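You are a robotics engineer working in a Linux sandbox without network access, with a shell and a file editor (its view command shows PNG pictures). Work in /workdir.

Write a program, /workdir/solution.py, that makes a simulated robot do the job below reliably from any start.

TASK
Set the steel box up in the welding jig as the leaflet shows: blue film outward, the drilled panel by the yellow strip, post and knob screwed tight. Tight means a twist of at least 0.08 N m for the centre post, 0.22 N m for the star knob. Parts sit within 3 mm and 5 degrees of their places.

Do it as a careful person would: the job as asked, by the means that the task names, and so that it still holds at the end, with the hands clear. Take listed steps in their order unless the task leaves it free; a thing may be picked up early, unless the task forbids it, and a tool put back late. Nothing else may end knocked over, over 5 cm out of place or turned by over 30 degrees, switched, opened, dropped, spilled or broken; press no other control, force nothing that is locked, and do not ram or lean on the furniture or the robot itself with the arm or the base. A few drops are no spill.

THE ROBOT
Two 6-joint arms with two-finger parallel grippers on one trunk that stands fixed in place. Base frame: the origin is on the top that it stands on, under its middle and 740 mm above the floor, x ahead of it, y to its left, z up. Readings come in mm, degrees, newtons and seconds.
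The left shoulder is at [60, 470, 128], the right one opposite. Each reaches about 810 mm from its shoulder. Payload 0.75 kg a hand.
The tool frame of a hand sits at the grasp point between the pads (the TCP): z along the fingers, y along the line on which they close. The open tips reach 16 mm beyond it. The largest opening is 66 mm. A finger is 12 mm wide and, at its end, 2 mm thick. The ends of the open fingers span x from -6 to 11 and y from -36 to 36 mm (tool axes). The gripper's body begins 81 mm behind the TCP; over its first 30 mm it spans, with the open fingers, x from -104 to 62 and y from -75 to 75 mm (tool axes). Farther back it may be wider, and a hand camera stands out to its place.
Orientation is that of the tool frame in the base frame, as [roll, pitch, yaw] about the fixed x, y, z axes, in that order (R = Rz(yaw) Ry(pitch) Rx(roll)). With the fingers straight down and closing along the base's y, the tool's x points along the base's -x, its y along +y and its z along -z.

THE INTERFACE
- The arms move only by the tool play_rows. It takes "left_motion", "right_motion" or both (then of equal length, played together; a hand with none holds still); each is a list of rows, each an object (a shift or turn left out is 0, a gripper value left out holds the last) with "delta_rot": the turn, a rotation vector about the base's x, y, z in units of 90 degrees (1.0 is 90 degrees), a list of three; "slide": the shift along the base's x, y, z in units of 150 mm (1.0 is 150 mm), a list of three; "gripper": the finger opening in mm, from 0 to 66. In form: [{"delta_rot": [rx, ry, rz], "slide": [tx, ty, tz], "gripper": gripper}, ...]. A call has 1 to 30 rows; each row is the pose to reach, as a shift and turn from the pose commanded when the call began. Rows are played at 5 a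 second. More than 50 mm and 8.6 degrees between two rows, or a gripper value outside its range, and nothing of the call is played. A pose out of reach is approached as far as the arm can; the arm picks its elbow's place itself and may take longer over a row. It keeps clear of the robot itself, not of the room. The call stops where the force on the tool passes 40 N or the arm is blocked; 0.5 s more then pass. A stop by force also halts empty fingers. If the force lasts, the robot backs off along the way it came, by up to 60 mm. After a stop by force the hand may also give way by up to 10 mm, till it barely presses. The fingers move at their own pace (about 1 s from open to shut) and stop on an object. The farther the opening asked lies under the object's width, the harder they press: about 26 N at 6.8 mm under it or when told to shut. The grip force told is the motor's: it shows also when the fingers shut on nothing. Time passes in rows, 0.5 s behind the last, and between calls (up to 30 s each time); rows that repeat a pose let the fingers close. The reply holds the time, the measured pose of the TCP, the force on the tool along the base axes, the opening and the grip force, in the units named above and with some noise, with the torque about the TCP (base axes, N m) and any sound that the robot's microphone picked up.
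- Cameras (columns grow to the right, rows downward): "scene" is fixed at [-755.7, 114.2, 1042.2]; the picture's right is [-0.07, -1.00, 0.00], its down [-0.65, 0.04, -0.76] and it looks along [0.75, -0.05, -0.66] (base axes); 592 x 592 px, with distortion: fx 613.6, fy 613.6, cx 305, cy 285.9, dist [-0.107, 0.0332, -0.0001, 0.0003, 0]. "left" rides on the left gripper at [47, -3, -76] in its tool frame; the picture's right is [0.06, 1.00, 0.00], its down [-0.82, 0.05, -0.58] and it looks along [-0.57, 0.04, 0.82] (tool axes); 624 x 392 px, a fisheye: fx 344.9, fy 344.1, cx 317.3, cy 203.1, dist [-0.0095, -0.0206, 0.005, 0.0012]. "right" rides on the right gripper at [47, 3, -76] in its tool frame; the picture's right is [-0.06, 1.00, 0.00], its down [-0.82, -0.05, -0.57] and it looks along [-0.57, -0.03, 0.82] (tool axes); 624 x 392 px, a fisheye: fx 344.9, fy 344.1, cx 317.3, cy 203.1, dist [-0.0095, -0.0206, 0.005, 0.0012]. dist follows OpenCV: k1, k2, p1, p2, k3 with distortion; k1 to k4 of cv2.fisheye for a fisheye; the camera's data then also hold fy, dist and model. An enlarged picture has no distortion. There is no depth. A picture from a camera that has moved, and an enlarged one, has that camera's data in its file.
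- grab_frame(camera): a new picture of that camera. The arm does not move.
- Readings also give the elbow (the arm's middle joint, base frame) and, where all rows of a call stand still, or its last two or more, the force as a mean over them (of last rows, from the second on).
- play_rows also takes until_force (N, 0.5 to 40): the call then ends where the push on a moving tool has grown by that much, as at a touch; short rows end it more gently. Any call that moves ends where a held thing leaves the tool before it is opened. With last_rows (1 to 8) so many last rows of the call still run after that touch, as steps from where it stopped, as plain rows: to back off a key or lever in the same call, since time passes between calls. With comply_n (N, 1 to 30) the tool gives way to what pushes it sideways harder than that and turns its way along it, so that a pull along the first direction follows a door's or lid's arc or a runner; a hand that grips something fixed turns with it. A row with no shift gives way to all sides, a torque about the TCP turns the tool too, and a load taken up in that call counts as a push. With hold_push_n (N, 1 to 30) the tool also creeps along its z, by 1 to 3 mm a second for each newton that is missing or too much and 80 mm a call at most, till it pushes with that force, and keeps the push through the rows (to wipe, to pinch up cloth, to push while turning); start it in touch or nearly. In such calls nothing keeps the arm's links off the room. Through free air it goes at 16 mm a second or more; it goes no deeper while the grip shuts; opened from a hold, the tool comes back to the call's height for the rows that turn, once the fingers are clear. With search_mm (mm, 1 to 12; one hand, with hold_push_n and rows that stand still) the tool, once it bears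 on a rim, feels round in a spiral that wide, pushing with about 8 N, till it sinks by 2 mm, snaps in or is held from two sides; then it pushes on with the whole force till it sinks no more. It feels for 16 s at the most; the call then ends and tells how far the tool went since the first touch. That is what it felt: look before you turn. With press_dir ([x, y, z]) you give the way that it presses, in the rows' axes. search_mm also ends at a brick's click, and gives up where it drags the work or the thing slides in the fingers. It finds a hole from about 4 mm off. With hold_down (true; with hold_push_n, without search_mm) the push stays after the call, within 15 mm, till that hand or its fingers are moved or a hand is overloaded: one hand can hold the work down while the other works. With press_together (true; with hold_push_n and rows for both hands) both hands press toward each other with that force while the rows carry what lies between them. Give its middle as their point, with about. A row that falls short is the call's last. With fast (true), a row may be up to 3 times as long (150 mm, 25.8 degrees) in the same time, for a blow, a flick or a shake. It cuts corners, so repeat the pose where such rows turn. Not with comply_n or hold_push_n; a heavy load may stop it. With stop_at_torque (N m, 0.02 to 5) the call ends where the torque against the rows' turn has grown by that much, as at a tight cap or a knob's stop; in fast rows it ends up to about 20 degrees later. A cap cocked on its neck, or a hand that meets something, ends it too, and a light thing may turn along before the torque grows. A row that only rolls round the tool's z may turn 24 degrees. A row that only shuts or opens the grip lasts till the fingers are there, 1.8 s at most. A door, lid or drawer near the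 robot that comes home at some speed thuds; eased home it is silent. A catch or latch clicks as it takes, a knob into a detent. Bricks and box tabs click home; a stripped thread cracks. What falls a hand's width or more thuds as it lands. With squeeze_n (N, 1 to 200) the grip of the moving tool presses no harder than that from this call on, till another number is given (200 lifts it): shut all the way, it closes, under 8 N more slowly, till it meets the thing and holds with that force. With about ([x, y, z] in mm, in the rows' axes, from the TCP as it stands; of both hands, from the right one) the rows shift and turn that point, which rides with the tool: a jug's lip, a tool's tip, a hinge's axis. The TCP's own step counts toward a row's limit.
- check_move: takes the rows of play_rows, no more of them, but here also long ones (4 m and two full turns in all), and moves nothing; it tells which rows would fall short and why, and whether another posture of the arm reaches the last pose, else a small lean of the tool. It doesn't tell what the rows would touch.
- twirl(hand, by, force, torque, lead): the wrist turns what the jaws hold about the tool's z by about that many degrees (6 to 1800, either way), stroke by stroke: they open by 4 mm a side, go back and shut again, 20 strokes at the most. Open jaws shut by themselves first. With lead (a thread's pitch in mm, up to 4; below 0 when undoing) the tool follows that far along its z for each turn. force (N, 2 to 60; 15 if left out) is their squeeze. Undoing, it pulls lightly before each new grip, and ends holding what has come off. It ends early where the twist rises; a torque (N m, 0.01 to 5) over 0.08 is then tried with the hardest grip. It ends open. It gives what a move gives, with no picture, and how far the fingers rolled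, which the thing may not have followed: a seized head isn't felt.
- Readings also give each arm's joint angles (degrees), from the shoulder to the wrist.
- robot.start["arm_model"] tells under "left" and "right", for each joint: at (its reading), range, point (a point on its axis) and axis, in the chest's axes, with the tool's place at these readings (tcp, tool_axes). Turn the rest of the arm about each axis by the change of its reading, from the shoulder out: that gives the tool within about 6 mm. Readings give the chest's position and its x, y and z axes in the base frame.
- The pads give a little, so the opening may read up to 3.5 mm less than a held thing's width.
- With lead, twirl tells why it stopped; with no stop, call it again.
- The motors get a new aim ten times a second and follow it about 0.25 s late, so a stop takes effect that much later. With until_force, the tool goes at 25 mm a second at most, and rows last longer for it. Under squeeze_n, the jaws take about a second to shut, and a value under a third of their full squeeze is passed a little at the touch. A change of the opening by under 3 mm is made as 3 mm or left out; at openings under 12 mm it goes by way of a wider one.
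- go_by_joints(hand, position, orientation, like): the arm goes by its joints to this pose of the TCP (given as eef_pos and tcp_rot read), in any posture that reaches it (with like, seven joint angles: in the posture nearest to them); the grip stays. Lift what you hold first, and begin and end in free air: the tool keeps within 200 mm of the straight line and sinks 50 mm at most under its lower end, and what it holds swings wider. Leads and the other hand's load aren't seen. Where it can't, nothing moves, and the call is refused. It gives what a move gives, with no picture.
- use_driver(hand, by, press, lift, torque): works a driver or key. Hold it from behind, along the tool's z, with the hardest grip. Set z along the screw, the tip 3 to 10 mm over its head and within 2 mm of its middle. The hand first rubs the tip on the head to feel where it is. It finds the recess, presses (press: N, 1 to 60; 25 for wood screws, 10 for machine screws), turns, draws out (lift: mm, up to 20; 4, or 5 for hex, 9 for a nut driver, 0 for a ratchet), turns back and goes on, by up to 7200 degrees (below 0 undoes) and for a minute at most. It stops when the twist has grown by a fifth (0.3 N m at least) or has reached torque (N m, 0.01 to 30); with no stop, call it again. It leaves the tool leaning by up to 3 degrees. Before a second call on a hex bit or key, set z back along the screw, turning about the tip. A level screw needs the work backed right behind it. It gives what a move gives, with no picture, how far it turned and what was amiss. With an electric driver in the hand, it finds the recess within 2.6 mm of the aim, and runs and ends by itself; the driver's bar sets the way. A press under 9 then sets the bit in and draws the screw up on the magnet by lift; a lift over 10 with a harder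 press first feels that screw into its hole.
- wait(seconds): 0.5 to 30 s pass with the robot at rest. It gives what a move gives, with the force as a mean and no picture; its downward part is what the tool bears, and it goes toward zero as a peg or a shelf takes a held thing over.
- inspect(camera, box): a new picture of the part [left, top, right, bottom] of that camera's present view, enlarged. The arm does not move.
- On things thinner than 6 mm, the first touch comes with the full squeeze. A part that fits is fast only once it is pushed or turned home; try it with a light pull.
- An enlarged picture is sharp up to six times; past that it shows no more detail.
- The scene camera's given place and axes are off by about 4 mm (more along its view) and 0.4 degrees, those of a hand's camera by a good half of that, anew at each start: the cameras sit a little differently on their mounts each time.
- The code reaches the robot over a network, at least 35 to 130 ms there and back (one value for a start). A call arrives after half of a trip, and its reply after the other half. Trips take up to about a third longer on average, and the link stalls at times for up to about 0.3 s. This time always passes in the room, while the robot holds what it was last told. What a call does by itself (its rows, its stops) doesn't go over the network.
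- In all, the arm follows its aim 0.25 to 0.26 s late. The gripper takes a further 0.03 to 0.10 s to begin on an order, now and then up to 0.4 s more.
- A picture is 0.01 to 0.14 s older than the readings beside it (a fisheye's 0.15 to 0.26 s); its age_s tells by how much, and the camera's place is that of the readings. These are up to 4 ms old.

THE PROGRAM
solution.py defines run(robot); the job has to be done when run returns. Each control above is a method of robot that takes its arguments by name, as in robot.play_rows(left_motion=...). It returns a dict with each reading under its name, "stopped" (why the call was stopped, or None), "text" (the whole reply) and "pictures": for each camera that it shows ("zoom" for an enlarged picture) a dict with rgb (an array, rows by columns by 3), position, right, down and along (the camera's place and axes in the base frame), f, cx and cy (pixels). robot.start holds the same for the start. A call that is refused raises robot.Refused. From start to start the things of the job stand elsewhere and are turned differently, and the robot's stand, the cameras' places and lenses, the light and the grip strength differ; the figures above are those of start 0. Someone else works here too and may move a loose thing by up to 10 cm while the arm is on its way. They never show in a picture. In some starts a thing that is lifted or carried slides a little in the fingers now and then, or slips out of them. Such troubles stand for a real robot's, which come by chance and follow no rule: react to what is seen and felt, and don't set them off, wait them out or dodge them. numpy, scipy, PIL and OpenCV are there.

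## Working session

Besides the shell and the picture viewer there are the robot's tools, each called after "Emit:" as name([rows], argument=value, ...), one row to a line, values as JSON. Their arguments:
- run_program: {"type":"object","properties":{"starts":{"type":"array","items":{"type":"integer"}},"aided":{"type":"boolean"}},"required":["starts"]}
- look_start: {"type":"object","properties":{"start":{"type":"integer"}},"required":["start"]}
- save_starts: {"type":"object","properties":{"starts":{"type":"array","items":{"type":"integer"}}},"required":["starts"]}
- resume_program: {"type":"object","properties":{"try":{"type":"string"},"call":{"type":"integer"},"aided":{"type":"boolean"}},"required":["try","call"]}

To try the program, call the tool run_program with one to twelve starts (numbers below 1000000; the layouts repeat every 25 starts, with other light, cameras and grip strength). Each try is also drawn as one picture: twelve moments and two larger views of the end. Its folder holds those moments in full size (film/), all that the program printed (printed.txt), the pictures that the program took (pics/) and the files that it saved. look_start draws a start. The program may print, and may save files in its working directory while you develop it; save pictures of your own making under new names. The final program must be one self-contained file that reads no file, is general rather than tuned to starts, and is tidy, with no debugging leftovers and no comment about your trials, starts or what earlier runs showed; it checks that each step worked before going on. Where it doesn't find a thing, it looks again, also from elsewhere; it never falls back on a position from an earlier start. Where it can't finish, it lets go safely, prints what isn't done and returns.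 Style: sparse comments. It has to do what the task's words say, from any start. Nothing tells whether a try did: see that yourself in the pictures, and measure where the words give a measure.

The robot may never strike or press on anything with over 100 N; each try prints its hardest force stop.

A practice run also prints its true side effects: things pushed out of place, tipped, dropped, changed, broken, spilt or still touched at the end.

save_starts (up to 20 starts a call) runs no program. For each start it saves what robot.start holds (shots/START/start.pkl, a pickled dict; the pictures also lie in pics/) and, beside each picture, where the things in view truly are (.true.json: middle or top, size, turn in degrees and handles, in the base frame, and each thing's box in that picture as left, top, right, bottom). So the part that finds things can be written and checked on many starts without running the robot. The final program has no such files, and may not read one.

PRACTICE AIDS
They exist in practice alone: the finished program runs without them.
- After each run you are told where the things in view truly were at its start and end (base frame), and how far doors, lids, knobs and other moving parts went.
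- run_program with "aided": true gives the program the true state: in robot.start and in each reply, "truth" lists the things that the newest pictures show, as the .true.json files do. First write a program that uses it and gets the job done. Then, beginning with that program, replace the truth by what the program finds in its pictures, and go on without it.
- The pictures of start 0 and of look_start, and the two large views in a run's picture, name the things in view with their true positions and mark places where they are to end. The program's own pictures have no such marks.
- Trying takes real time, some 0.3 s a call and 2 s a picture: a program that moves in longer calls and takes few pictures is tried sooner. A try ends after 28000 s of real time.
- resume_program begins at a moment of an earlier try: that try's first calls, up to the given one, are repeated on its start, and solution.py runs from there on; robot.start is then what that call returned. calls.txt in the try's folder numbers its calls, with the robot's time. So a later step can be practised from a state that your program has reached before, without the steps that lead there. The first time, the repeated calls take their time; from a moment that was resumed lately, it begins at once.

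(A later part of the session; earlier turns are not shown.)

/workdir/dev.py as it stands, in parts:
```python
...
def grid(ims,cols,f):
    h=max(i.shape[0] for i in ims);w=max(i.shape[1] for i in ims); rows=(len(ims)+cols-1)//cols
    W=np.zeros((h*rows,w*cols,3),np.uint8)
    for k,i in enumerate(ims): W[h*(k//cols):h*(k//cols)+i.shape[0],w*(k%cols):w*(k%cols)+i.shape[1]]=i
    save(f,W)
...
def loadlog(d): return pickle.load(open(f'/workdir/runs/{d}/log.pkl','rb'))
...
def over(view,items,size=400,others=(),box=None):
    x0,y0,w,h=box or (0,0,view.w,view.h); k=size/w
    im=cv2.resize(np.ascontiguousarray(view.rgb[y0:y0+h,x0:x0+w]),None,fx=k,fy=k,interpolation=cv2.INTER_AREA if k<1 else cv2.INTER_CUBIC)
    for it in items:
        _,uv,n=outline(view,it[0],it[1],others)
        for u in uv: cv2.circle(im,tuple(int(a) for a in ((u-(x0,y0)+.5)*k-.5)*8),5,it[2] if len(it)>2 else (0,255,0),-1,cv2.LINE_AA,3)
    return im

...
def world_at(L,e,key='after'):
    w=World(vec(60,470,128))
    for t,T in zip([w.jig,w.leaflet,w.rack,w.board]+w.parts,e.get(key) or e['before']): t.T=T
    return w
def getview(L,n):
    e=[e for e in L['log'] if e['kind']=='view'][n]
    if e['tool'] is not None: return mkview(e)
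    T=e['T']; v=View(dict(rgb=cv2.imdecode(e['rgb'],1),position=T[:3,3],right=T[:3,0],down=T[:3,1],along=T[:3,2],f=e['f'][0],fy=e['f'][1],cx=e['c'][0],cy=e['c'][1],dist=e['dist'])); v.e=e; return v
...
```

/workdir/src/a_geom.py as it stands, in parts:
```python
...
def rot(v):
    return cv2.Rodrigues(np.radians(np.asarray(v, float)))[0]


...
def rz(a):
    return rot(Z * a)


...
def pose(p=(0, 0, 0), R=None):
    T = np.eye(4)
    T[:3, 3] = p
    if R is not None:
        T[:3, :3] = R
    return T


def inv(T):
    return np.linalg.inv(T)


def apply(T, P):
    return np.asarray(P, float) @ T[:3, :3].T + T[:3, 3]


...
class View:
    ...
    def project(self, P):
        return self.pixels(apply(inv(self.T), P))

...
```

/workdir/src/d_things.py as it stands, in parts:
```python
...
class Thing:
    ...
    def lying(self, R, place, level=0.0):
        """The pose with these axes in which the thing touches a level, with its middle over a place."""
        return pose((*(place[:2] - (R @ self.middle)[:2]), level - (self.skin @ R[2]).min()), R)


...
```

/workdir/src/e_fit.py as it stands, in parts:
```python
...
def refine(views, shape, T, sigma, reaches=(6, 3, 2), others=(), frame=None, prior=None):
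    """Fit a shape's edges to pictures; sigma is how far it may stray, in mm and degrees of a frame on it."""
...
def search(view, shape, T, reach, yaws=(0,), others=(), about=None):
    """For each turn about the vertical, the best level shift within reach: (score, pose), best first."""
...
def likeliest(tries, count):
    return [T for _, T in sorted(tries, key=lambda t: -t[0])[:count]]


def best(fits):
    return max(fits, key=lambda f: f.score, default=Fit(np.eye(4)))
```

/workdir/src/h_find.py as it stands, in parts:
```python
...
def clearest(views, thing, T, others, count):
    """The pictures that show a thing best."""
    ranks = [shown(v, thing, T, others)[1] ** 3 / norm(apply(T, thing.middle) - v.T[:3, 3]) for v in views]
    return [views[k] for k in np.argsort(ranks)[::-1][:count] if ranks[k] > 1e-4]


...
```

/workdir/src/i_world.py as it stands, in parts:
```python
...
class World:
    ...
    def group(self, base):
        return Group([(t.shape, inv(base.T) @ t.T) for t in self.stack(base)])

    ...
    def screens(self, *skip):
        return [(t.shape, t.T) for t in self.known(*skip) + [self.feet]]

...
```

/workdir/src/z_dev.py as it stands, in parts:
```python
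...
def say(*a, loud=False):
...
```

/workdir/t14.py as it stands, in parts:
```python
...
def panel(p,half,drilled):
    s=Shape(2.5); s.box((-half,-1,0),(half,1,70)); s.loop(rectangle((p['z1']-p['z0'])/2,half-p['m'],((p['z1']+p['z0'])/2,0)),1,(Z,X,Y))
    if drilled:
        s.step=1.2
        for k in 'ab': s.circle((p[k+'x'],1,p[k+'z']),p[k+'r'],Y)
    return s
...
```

View /tmp/a.png

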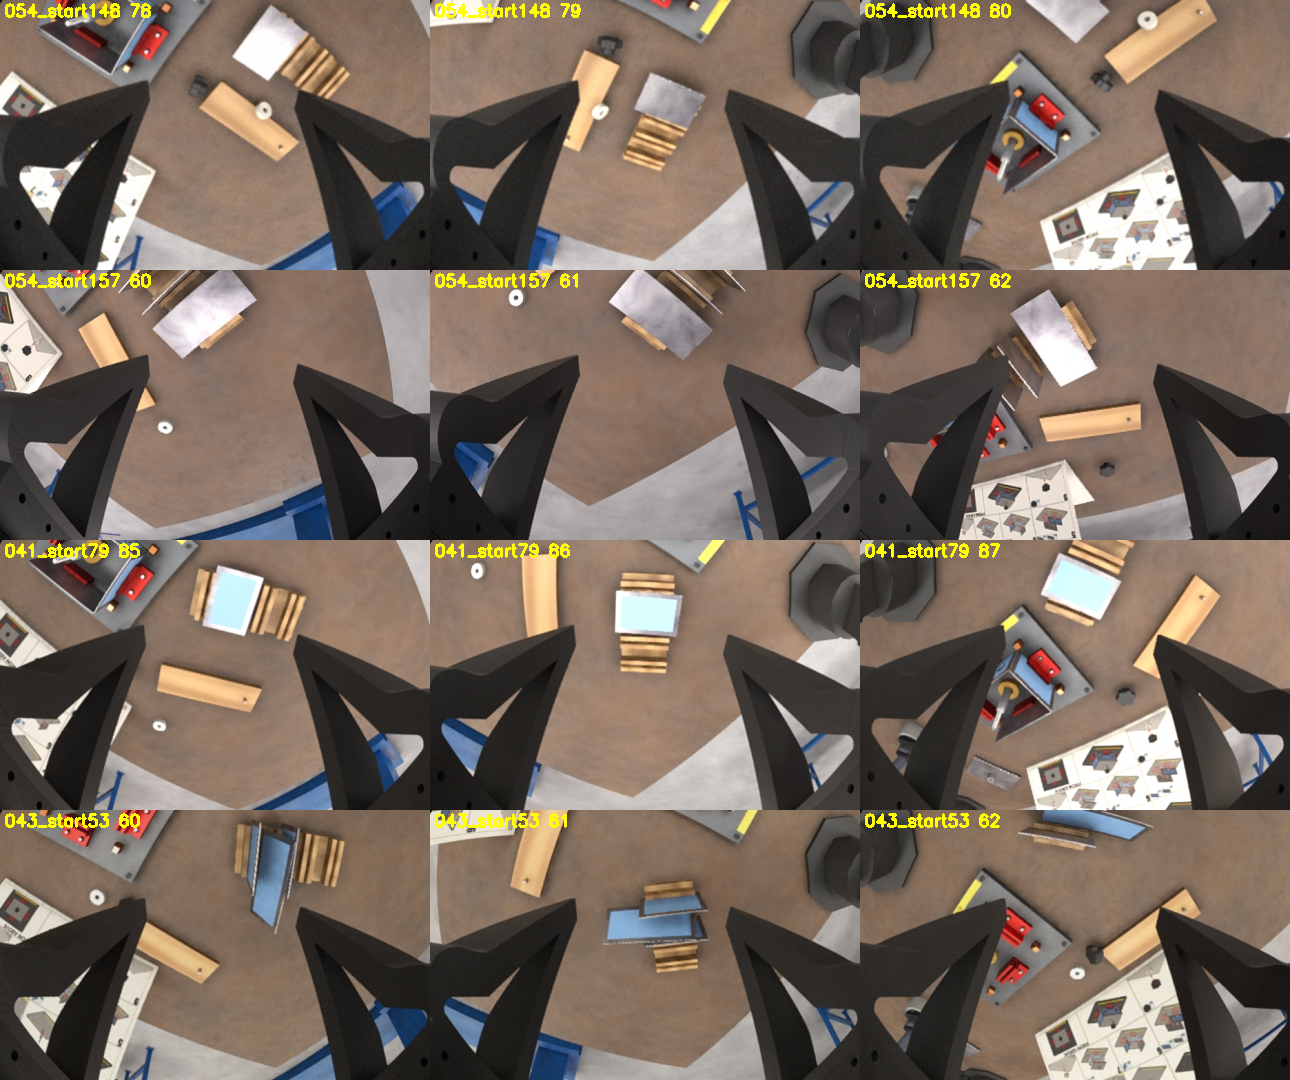

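```bash
cd /workdir; python3 - <<'E'
import glob,re
n=0;tot=0
for f in sorted(glob.glob('runs/0[3-9]*/say.txt')):
    L=open(f).read().splitlines()
    if len(L)<200: continue
    tot+=1
    last=None;tl=0
    for i,l in enumerate(L):
        m=re.match(r'(\d+) v\d+ plan ([a-z ]+)\(',l)
        if m: last=m.group(2)
        if ' lifted ' in l: tl=int(l.split()[0])
        if 'left the tool' in l:
            n+=1
            if 'panel' in last:
                tr=[x.strip() for x in L[i:i+25] if 'TRUTH' in x and 'panel' in x][:1]
                print(f.split('/')[1],last,l.split()[:2],'dt',int(l.split()[0])-tl,tr,'DONE' if any('DONE' in x for x in L[-3:]) else 'FAIL')
print(n,tot)
E
cat src/g_arm.py | sed -n 60,249p
```

```text
033_start12 short panel ['673', 'v74'] dt 42 ['TRUTH short side panel [367.0 451.0 45.0] y-34 t4'] FAIL
033_start15 drilled panel ['473', 'v49'] dt 35 [] DONE
041_start75 long panel ['514', 'v60'] dt 33 ['TRUTH long side panel [494.0 513.0 45.0] y-62 t2'] FAIL
041_start79 short panel ['797', 'v84'] dt 2 ['TRUTH short side panel [421.0 464.0 29.0] y-16 t90'] FAIL
041_start83 short panel ['603', 'v70'] dt 54 ['TRUTH short side panel [351.0 472.0 45.0] y-46 t4'] FAIL
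042_start92 short panel ['703', 'v80'] dt 56 [] FAIL
043_start53 long panel ['530', 'v59'] dt 3 ['TRUTH short side panel [442.0 478.0 45.0] y-13 t4'] FAIL
049_start103 drilled panel ['520', 'v54'] dt 16 ['TRUTH drilled side panel [243.0 252.0 56.0] y-135 t0'] DONE
049_start104 drilled panel ['478', 'v50'] dt 2 ['TRUTH drilled side panel [443.0 513.0 45.0] y-15 t0'] DONE
049_start107 long panel ['571', 'v61'] dt 46 ['TRUTH long side panel [454.0 547.0 45.0] y-35 t2'] DONE
049_start107 short panel ['666', 'v76'] dt 63 ['TRUTH short side panel [376.0 436.0 45.0] y-35 t2'] DONE
049_start107 short panel ['751', 'v89'] dt 54 ['TRUTH short side panel [403.0 472.0 45.0] y-35 t2'] DONE
052_start133 long panel ['631', 'v69'] dt 41 ['TRUTH long side panel [453.0 571.0 45.0] y-46 t2'] DONE
052_start137 long panel ['593', 'v62'] dt 41 [] DONE
053_start146 drilled panel ['505', 'v52'] dt 37 [] DONE
054_start148 short panel ['604', 'v77'] dt 2 ['TRUTH short side panel [405.0 496.0 29.0] y-40 t90'] FAIL
054_start157 long panel ['554', 'v59'] dt 2 ['TRUTH long side panel [436.0 521.0 29.0] y-36 t90'] FAIL
55 157

    def slack(self, q):
        """By how many degrees a posture keeps within the joints' limits."""
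        if q is None:
            return -1e3
        q = q * (self.mirror, 1, 1, 1, 1, 1)
        return float(np.minimum(q - LOW, HIGH - q).min())

    def joints(self, T):
        q = self.model.joints(T, self.load)
        if self.slack(q) < -1.5:
            raise Trouble("a pose is out of reach")
        return q

    def command(self, q, way):
        band = self.BAND + vec(0, 0.075, 0, 0, 0, 0) * abs(self.model.torques(q, self.load))
        return forward(q - self.DROOP * self.model.torques(q, 1.4 * self.load) - self.bias + way * band, self.shoulder)

    def rows(self, aims):
        rows, last = [], 0 * Z
        for T in aims:
            turn = rotvec(T[:3, :3] @ self.aim[:3, :3].T)
            last = min(turn, turn - 360 * unit(turn), key=lambda r: norm(r - last))
            rows.append({"slide": ((T[:3, 3] - self.aim[:3, 3]) / 150).tolist(), "delta_rot": (last / 90).tolist()})
        return rows

    def send(self, aims, grip=None, **options):
        """Play commanded poses; False if the robot stopped them."""
        steps, last = [], self.aim
        for T in aims:
            far, turn = gap(T, last)
            n = max(1, math.ceil(far / 49), math.ceil(turn / 8.5))
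            steps += [blend(last, T, (i + 1) / n) for i in range(n)]
            last = T
        for i in range(0, len(steps), 30):
            rows = self.rows(steps[i:i + 30])
            if grip is not None:
                for row in rows:
                    row["gripper"] = float(np.clip(grip, 0, 66))
            try:
                self.note(self.robot.play_rows(**{self.side + "_motion": rows}, **options))
            except self.robot.Refused as refusal:
                say('REFUSED', refusal, loud=True)  #dev
                return False
            self.aim = steps[i + len(rows) - 1]
            if self.reply["stopped"] or "out of reach" in self.reply["text"]:
                self.guess_aim()
                return False
        return True

    def allows(self, corners):
        """Whether the robot would go through these postures without meeting itself, even if folded a little more."""
        n, corners = 28 // len(corners), [q + (0, 0, 1.2 * (q[2] > 120), 0, 0, 0) for q in corners]
        path = [q for a, b in zip([self.q] + corners, corners) for q in np.linspace(a, b, n + 1)[1:]]
        rows = self.rows([self.command(q, 0) for q in path])
        try:
            text = self.robot.check_move(**{self.side + "_motion": rows})["text"]
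            if "fall short" in text: say('CHECK', text[:300], *corners)  #dev
            return "fall short" not in text
        except self.robot.Refused:
            return True

    def follow(self, path, grip=None, learn=0.0, exact=False, rest=1, **options):
        """Go through these readings, one a row; a share of what is missed corrects the later commands."""
        aims, last, start, before = [], self.goal, self.goal, self.q
        for q in path:
            self.way = np.where(np.abs(q - last) > 0.02, np.sign(q - last), self.way)
            aims.append(self.command(q, self.way))
            last = q
        # The robot passes over very small changes of the command; a slight roll makes it take them up.
        aims += [aims[-1] @ pose(R=rz(1.2))] * exact + aims[-1:] * rest
        self.goal = last
        if not self.send(aims, grip, **options):
            return False
        moved = (np.abs(last - start) > 0.02) | (np.abs(self.q - before) > 0.25) | (np.arange(6) > 2)
        # An almost straight elbow comes to rest anywhere, and its neighbours make up for it.
        miss = self.q - last
        straight = np.clip(1.5 - last[2] / 40, 0, 1)
        miss += miss[2] * straight * vec(0, 0.5, -1, 0, 0.5 * math.cos(math.radians(last[3])), 0)
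        self.bias = np.clip(self.bias + learn * moved * miss, -self.LEEWAY, self.LEEWAY)
        return gap(self.read, forward(last, self.shoulder))[0] < 30

    def miss(self, T, point, step=0):
        now = self.model.tool(self.q + step, self.load)
        return np.concatenate([apply(T, point) - apply(now, point), rotvec(T[:3, :3] @ now[:3, :3].T)])

    def nudge(self, T, point, within, rows=1, free=True):
        """A small step toward a pose that stirs as few joints as will do, since each that moves adds scatter."""
        joints, now = self.model.frames(self.q, np.zeros(6))
        axes = np.array([R @ axis for (_, R), axis in zip(joints, AXES)])
        J = np.hstack([np.radians(np.cross(axes, apply(now, point) - [p for p, _ in joints])), axes]).T
        options = []
        for k in range(56, 64):
            stirred, step = k >> np.arange(6) & 1, np.zeros(6)
            used = J * stirred / vec(*within)[:, None]
            for _ in range(2):
                pull = used.T @ (self.miss(T, point, step) / within) - 0.2 * step
                step += np.linalg.solve(used.T @ used + 0.2 * np.eye(6), pull)
            cost = norm(self.miss(T, point, step) / within) ** 2 + norm(used * self.SCATTER) ** 2
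            options.append((cost, k, step, stirred))
        step, stirred = min(options)[2:]
        self.way = np.sign(step)
        self.goal = np.where(stirred, self.q, np.clip(self.goal, self.q - 0.1, self.q + 0.1))
        path = [self.goal + step * (i + 1) / rows for i in range(rows)]
        return self.follow(path, learn=0.5 * free, exact=rows == 1)

    def creep(self, T, point, within):
        """A short stroke toward a pose; False if something holds the point back."""
        start = apply(self.T, point)
        if not self.nudge(T, point, within, rows=2, free=False):
            raise Trouble("the arm was stopped")
        meant = apply(self.model.tool(self.goal, self.load), point)
        way = unit(meant - start)
        say('creep', (meant - apply(self.T, point)) @ way, -self.force @ way, self.miss(T, point))  #dev
        return (meant - apply(self.T, point)) @ way < 2.8 or -self.force @ way < 6.5

    def settle(self, T, point=0 * Z, within=(0.4, 0.4, 1.2, 0.8, 0.8, 0.6), tries=7):
        """Bring a point of the tool to its place within so many mm and degrees."""
        for k in range(tries):
            miss = np.abs(self.miss(T, point) / within)
            if max(norm(miss[:2]), miss.max()) < 1 + 0.1 * k:
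                break
            far, turn = gap(self.T, T)
            if not (self.line(T) if far > 7 or turn > 1.5 else self.nudge(T, point, within)):
                raise Trouble("the arm was stopped")

    def line(self, T, step=12.0, **options):
        start = self.T
        far, turn = gap(start, T)
        n = max(1, math.ceil(far / step), math.ceil(turn / 6))
        self.goal = self.q
        return self.follow([self.joints(blend(start, T, (i + 1) / n)) for i in range(n)], **options)

    def sweep(self, corners, grip=None, pace=1.0):
        """Go from corner to corner in joint space, easing in and out."""
        path, last = [], self.q
        for q in corners:
            poses = [forward(last + (q - last) * s, self.shoulder) for s in np.linspace(0, 1, 7)]
            rows = 6 * max(max(far / 44, turn / 8) for far, turn in map(gap, poses, poses[1:])) / pace
            if rows > 0.05:
                speed = np.concatenate([[0.4], np.ones(max(0, math.ceil(rows - 0.8))), [0.4]])
                path += [last + (q - last) * s for s in np.cumsum(speed) / speed.sum()]
            last = q
        self.goal, self.bias = self.q, self.bias * 0.7
        if not self.follow(path or [last], grip, rest=2):
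            raise Trouble("the arm was stopped on its way")

    def grip(self, opening, squeeze=200):
        self.send([self.aim] * 3, opening, squeeze_n=squeeze)
        return self.opening

    @property
    def rolled(self):
        return backward(self.aim, self.shoulder, clamp=True)[5]

    def roll(self, to, **options):
        """Turn the last joint alone; False if the robot stopped it."""
        turn = to - self.rolled
        n = math.ceil(abs(turn) / 8.4)
        self.goal = vec(*self.goal[:5], to)
        return self.send([self.aim @ pose(R=rz(turn * min(1, (i + 1) / n))) for i in range(n + 1)], **options)

    def mean_twist(self, count=3):
        """The torque with which the hand turns what it holds clockwise."""
        twists = []
        for _ in range(count):
            self.note(self.robot.wait(seconds=0.5))
            twists.append(self.twist)
        return float(np.mean(twists))

    def look(self, centre=None, radius=0.0):
        """A picture from the hand, enlarged round a ball if one is given."""
        if centre is None:
            view = View(self.robot.grab_frame(camera=self.side)["pictures"][self.side])
        else:
            wide = self.lens
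            p = apply(inv(self.T @ self.model.camera(wide.given)), centre)
            half = float(np.clip(wide.f[0] * radius / norm(p), 52, 190))
            c = np.clip(wide.pixels(p), half, vec(wide.w, wide.h) - half - 1)
            box = [int(v) for v in (*(c - half), *(c + half))]
            view = View(self.robot.inspect(camera=self.side, box=box)["pictures"]["zoom"])
        view.given = inv(self.read) @ view.T
        if self.lens:
            view.given[:3, 3] = self.lens.given[:3, 3]
        view.q, view.tool, view.warmth = self.q, self.T, self.warmth
        view.T = view.tool @ self.model.camera(view.given)
        view.mask_fingers(view.tool, self.opening + 1.2 * (self.load > 0))
        if centre is None:
            self.lens = view
        return view
```

```bash
cd /workdir; cat > t99.py <<'E'
from dev import *
import time
def find_fallen(views, panel, world):
    """The best fit of a panel that has toppled on the rack or beside it."""
    others, rack, tries = world.screens(panel, world.rack), world.rack, []
    views = clearest(views, rack, rack.T, [], 3)
    spot = (apply(panel.last, panel.middle) + rack.centre) / 2
    for view, tilt in itertools.product(views[:2], range(-90, 91, 15)):
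        T = panel.lying(rack.T[:3, :3] @ rz(90) @ rot(X * tilt), spot, 28 if abs(tilt) > 50 else 18)
        for flip in (0,180):
            tries += search(view, panel.shape, T, 75, range(flip-36, flip+37, 4), others, apply(T, panel.middle))[:2]
    fits=[refine(views, panel.shape, T, (10, 10, 10, 8, 8, 8), (8, 6, 4, 3, 2), others, pose(apply(T, panel.middle))) for T in likeliest(tries, 30)]
    return fits
if __name__=='__main__':
  ims=[]
  for r,ns,k in (('054_start148',(78,79,80),None),('054_start157',(60,61,62),None),('041_start79',(85,86,87),None),('043_start53',(60,61,62),None),('049_start104',(51,52,53),None)):
    L=loadlog(r); vs=[getview(L,n) for n in ns]; w=world_at(L,vs[-1].e,'before')
    w0=world_at(L,getview(L,ns[0]-1).e,'before')
    p,p0=[(p,q) for p,q in zip(w.panels,w0.panels) if p.T is None][0]; p.last=p0.T
    t=time.time(); fits=find_fallen(vs,p,w); print(r,p.name,'%.1fs'%(time.time()-t))
    for i in np.argsort([-f.score for f in fits])[:6]:
        f=fits[i]; print('  ',i,round(f.share,2),f.count,round(f.score),apply(f.T,p.middle),apply(inv(w.rack.T)@f.T,p.middle),'normal',f.T[:3,1],'x',f.T[:3,0])
    f=best(fits)
    for v in vs:
        c=v.project(w.rack.centre).astype(int); c=np.clip(c,110,(624-110,392-110)); ims.append(over(v,[(p.shape,f.T)],260,w.screens(p,w.rack),box=(c[0]-110,c[1]-110,220,220)))
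  grid([ims[i*3+j] for j in range(3) for i in range(5)],5,'/tmp/a.png')
E
python3 t99.py
```

```text
054_start148 short panel 4.7s
   13 0.94 360 335 [407.28 485.17  27.99] [-65.51 -12.81  28.01] normal [ 0.01 -0.   -1.  ] x [ 0.76 -0.65  0.01]
   12 0.93 359 333 [407.28 485.16  27.99] [-65.51 -12.81  28.01] normal [ 0.01 -0.   -1.  ] x [-0.76  0.65 -0.01]
   17 0.93 359 333 [407.28 485.17  28.  ] [-65.51 -12.81  28.02] normal [ 0.01 -0.   -1.  ] x [ 0.76 -0.65  0.01]
   16 0.93 359 333 [407.28 485.17  27.98] [-65.51 -12.81  28.  ] normal [ 0.01 -0.   -1.  ] x [ 0.76 -0.65  0.01]
   25 0.93 359 333 [407.27 485.15  28.04] [-65.53 -12.81  28.06] normal [ 0.01 -0.   -1.  ] x [-0.76  0.65 -0.01]
   15 0.93 358 331 [407.28 485.16  27.99] [-65.52 -12.81  28.01] normal [ 0.01 -0.   -1.  ] x [-0.76  0.65 -0.01]
054_start157 long panel 5.1s
   25 1.0 618 618 [432.3  511.47  27.93] [36.33 -0.6  28.79] normal [ 0.   -0.01 -1.  ] x [ 0.8  -0.6   0.01]
   26 1.0 618 618 [432.3  511.47  27.93] [36.33 -0.6  28.79] normal [ 0.   -0.01 -1.  ] x [-0.8   0.6  -0.01]
   29 0.6 646 220 [432.3  511.48  27.93] [36.33 -0.6  28.79] normal [-0.    0.01  1.  ] x [-0.8   0.6  -0.01]
   15 0.54 379 52 [435.5  516.48  43.66] [42.27 -0.23 44.51] normal [-0.32 -0.45 -0.83] x [-0.8   0.6  -0.02]
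   13 0.52 369 33 [435.39 516.21  42.05] [41.98 -0.31 42.91] normal [-0.31 -0.43 -0.85] x [-0.8   0.6  -0.01]
   7 0.46 138 -27 [401.72 427.29  42.77] [-49.74 -25.35  43.7 ] normal [ 0.45  0.54 -0.71] x [ 0.81 -0.58  0.06]
041_start79 short panel 4.7s
   7 0.92 478 436 [421.46 469.16  29.3 ] [-30.05   2.19  29.93] normal [-0. -0. -1.] x [ 0.96 -0.26  0.  ]
   3 0.92 477 434 [421.46 469.16  29.32] [-30.05   2.19  29.94] normal [-0. -0. -1.] x [ 0.96 -0.26  0.  ]
   10 0.92 477 434 [421.45 469.16  29.32] [-30.05   2.19  29.95] normal [-0. -0. -1.] x [-0.96  0.26 -0.  ]
   8 0.92 477 434 [421.46 469.15  29.31] [-30.05   2.19  29.94] normal [-0. -0. -1.] x [ 0.96 -0.26  0.  ]
   15 0.92 477 434 [421.45 469.16  29.31] [-30.05   2.19  29.94] normal [-0. -0. -1.] x [ 0.96 -0.26  0.  ]
   11 0.92 477 434 [421.46 469.16  29.32] [-30.05   2.19  29.95] normal [-0. -0. -1.] x [ 0.96 -0.26 -0.  ]
043_start53 long panel 4.4s
   13 0.63 350 141 [473.45 474.73  54.53] [-15.84 -35.61  54.76] normal [0.25 0.85 0.46] x [ 0.96 -0.14 -0.26]
   7 0.63 280 115 [471.95 473.62  60.41] [-17.27 -34.39  60.64] normal [-0.31 -0.84 -0.45] x [-0.93  0.36 -0.02]
   0 0.63 281 114 [472.87 473.25  60.52] [-17.41 -35.37  60.75] normal [-0.31 -0.84 -0.45] x [-0.94  0.35 -0.02]
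   12 0.6 295 97 [474.17 465.45  70.93] [-24.69 -38.4   71.18] normal [-0.27 -0.86 -0.43] x [-0.96  0.24  0.12]
   4 0.6 272 89 [466.78 477.37  54.78] [-14.81 -28.51  54.99] normal [0.3  0.83 0.46] x [ 0.91 -0.39  0.11]
   11 0.65 170 77 [465.64 478.72  39.98] [-13.77 -27.13  40.19] normal [0.27 0.94 0.23] x [ 0.96 -0.23 -0.19]
049_start104 drilled panel 5.5s
   1 0.84 932 751 [443.8  519.24  44.4 ] [22.79 -7.32 44.45] normal [-0.24 -0.97  0.  ] x [-0.97  0.24  0.  ]
   12 0.83 921 729 [443.82 519.27  44.38] [22.83 -7.33 44.43] normal [-0.24 -0.97  0.  ] x [-0.97  0.24  0.  ]
   5 0.75 740 495 [443.84 519.25  47.59] [22.82 -7.35 47.63] normal [0.24 0.97 0.02] x [ 0.97 -0.24 -0.  ]
   3 0.75 739 493 [443.84 519.25  47.61] [22.81 -7.35 47.65] normal [0.24 0.97 0.02] x [ 0.97 -0.24 -0.  ]
   0 0.72 800 487 [443.84 518.94  49.2 ] [22.52 -7.43 49.24] normal [-0.24 -0.97  0.01] x [-0.97  0.24  0.01]
   17 0.71 695 405 [443.86 519.29  44.72] [22.86 -7.36 44.77] normal [0.24 0.97 0.  ] x [ 0.97 -0.24 -0.  ]
```

View /tmp/a.png

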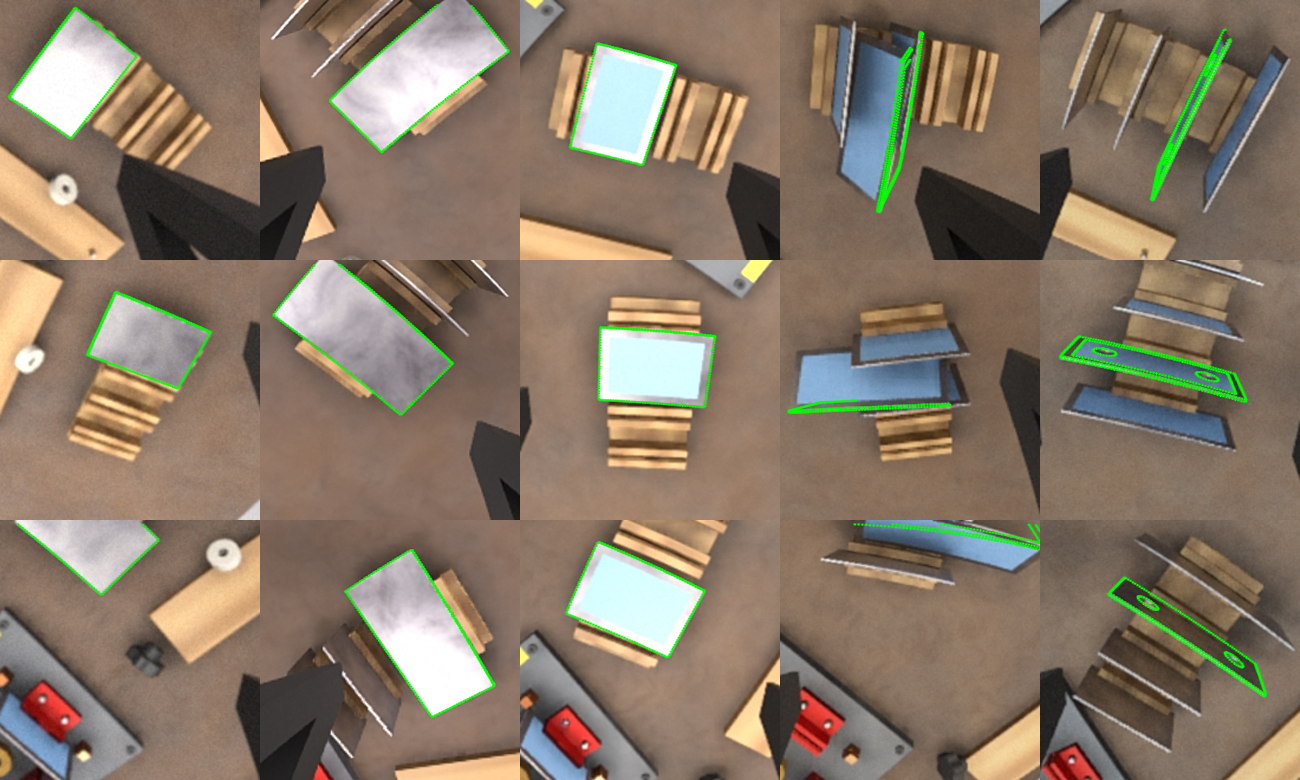

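```bash
cd /workdir; python3 - <<'E'
s=open('t99.py').read()
a=s.index('    for view, tilt'); b=s.index("if __name__")
s=s[:a]+'''    for view, tilt, flip in itertools.product(views[:2], range(-90, 90, 15), (90, 270)):
        T = panel.lying(rack.T[:3, :3] @ rz(flip) @ rot(X * tilt), spot, 28 if abs(tilt) > 50 else 18)
        tries += search(view, panel.shape, T, 75, range(-36, 37, 4), others, apply(T, panel.middle))[:2]
    fits=[refine(views, panel.shape, T, (10, 10, 10, 8, 8, 8), (8, 6, 4, 3, 2), others, pose(apply(T, panel.middle))) for _,T in tries]
    return fits
'''+s[b:]
open('t99.py','w').write(s)
E
python3 t99.py; grep -n "TRUTH long" runs/043_start53/say.txt | tail -3
```

```text
054_start148 short panel 5.7s
   66 0.94 360 335 [407.3  485.2   27.95] [-65.47 -12.8   27.97] normal [ 0.01  0.   -1.  ] x [ 0.76 -0.65  0.01]
   48 0.93 359 333 [407.28 485.16  27.99] [-65.51 -12.81  28.01] normal [ 0.01 -0.   -1.  ] x [-0.76  0.65 -0.01]
   53 0.93 359 333 [407.27 485.15  28.06] [-65.54 -12.81  28.08] normal [ 0.01 -0.   -1.  ] x [-0.76  0.65 -0.01]
   51 0.93 359 333 [407.28 485.16  27.99] [-65.52 -12.81  28.01] normal [ 0.01 -0.   -1.  ] x [ 0.76 -0.65  0.01]
   52 0.93 359 333 [407.27 485.15  28.04] [-65.53 -12.81  28.06] normal [ 0.01 -0.   -1.  ] x [-0.76  0.65 -0.01]
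   3 0.93 358 331 [407.28 485.17  27.98] [-65.51 -12.81  28.  ] normal [ 0.01 -0.   -1.  ] x [ 0.76 -0.65  0.01]
054_start157 long panel 8.4s
   0 1.0 618 618 [432.3  511.47  27.93] [36.33 -0.6  28.79] normal [ 0.   -0.01 -1.  ] x [-0.8   0.6  -0.01]
   1 1.0 618 618 [432.3  511.47  27.93] [36.33 -0.6  28.79] normal [ 0.   -0.01 -1.  ] x [-0.8   0.6  -0.01]
   2 1.0 618 618 [432.3  511.47  27.93] [36.33 -0.6  28.79] normal [ 0.   -0.01 -1.  ] x [ 0.8  -0.6   0.01]
   3 1.0 618 618 [432.3  511.47  27.93] [36.33 -0.6  28.79] normal [ 0.   -0.01 -1.  ] x [ 0.8  -0.6   0.01]
   4 1.0 618 618 [432.3  511.47  27.94] [36.33 -0.6  28.8 ] normal [ 0.   -0.01 -1.  ] x [-0.8   0.6  -0.01]
   5 1.0 618 618 [432.3  511.47  27.94] [36.33 -0.6  28.8 ] normal [ 0.   -0.01 -1.  ] x [-0.8   0.6  -0.01]
041_start79 short panel 7.8s
   47 0.9 768 680 [421.52 469.21  28.93] [-29.98   2.14  29.56] normal [ 0.01 -0.    1.  ] x [ 0.96 -0.26 -0.01]
   44 0.9 768 680 [421.52 469.21  28.92] [-29.98   2.14  29.55] normal [ 0.01 -0.    1.  ] x [-0.96  0.26  0.01]
   85 0.9 768 680 [421.52 469.21  28.9 ] [-29.98   2.13  29.53] normal [ 0.01 -0.01  1.  ] x [-0.96  0.26  0.01]
   41 0.9 767 678 [421.52 469.21  28.9 ] [-29.98   2.14  29.53] normal [ 0.01 -0.    1.  ] x [-0.96  0.26  0.01]
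   46 0.9 767 678 [421.52 469.21  28.93] [-29.98   2.14  29.56] normal [ 0.01 -0.    1.  ] x [ 0.96 -0.26 -0.01]
   92 0.9 767 678 [421.52 469.21  28.92] [-29.98   2.14  29.55] normal [ 0.01 -0.    1.  ] x [-0.96  0.26  0.01]
043_start53 long panel 6.7s
   28 0.78 385 274 [465.05 452.45  41.41] [-39.47 -32.59  41.65] normal [-0.16 -0.86  0.49] x [-0.96  0.24  0.1 ]
   22 0.75 217 143 [464.7  454.74  40.97] [-37.33 -31.73  41.21] normal [ 0.23  0.89 -0.39] x [ 0.97 -0.25 -0.02]
   16 0.63 280 115 [471.95 473.62  60.41] [-17.27 -34.39  60.64] normal [-0.31 -0.84 -0.45] x [-0.93  0.36 -0.02]
   64 0.63 281 114 [472.87 473.25  60.52] [-17.41 -35.37  60.75] normal [-0.31 -0.84 -0.45] x [-0.94  0.35 -0.02]
   31 0.68 215 113 [464.5  481.96  43.01] [-10.88 -25.27  43.21] normal [0.28 0.9  0.33] x [ 0.95 -0.21 -0.23]
   81 0.62 275 110 [461.99 453.15  41.47] [-39.49 -29.45  41.71] normal [-0.2  -0.85  0.5 ] x [-0.96  0.26  0.05]
049_start104 drilled panel 9.2s
   25 0.84 932 751 [443.8  519.24  44.4 ] [22.79 -7.32 44.45] normal [-0.24 -0.97  0.  ] x [-0.97  0.24  0.  ]
   72 0.83 921 729 [443.82 519.27  44.38] [22.83 -7.33 44.43] normal [-0.24 -0.97  0.  ] x [-0.97  0.24  0.  ]
   27 0.76 746 507 [443.85 519.25  47.54] [22.82 -7.36 47.59] normal [0.24 0.97 0.02] x [ 0.97 -0.24 -0.  ]
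   26 0.75 739 493 [443.84 519.25  47.61] [22.81 -7.35 47.65] normal [0.24 0.97 0.02] x [ 0.97 -0.24 -0.  ]
   24 0.72 800 487 [443.84 518.94  49.2 ] [22.52 -7.43 49.24] normal [-0.24 -0.97  0.01] x [-0.97  0.24  0.01]
   74 0.71 700 415 [443.86 519.36  44.89] [22.92 -7.34 44.93] normal [0.24 0.97 0.  ] x [ 0.97 -0.24 -0.  ]
281:   TRUTH long side panel [476.0 452.0 41.0] y-14 t30
```

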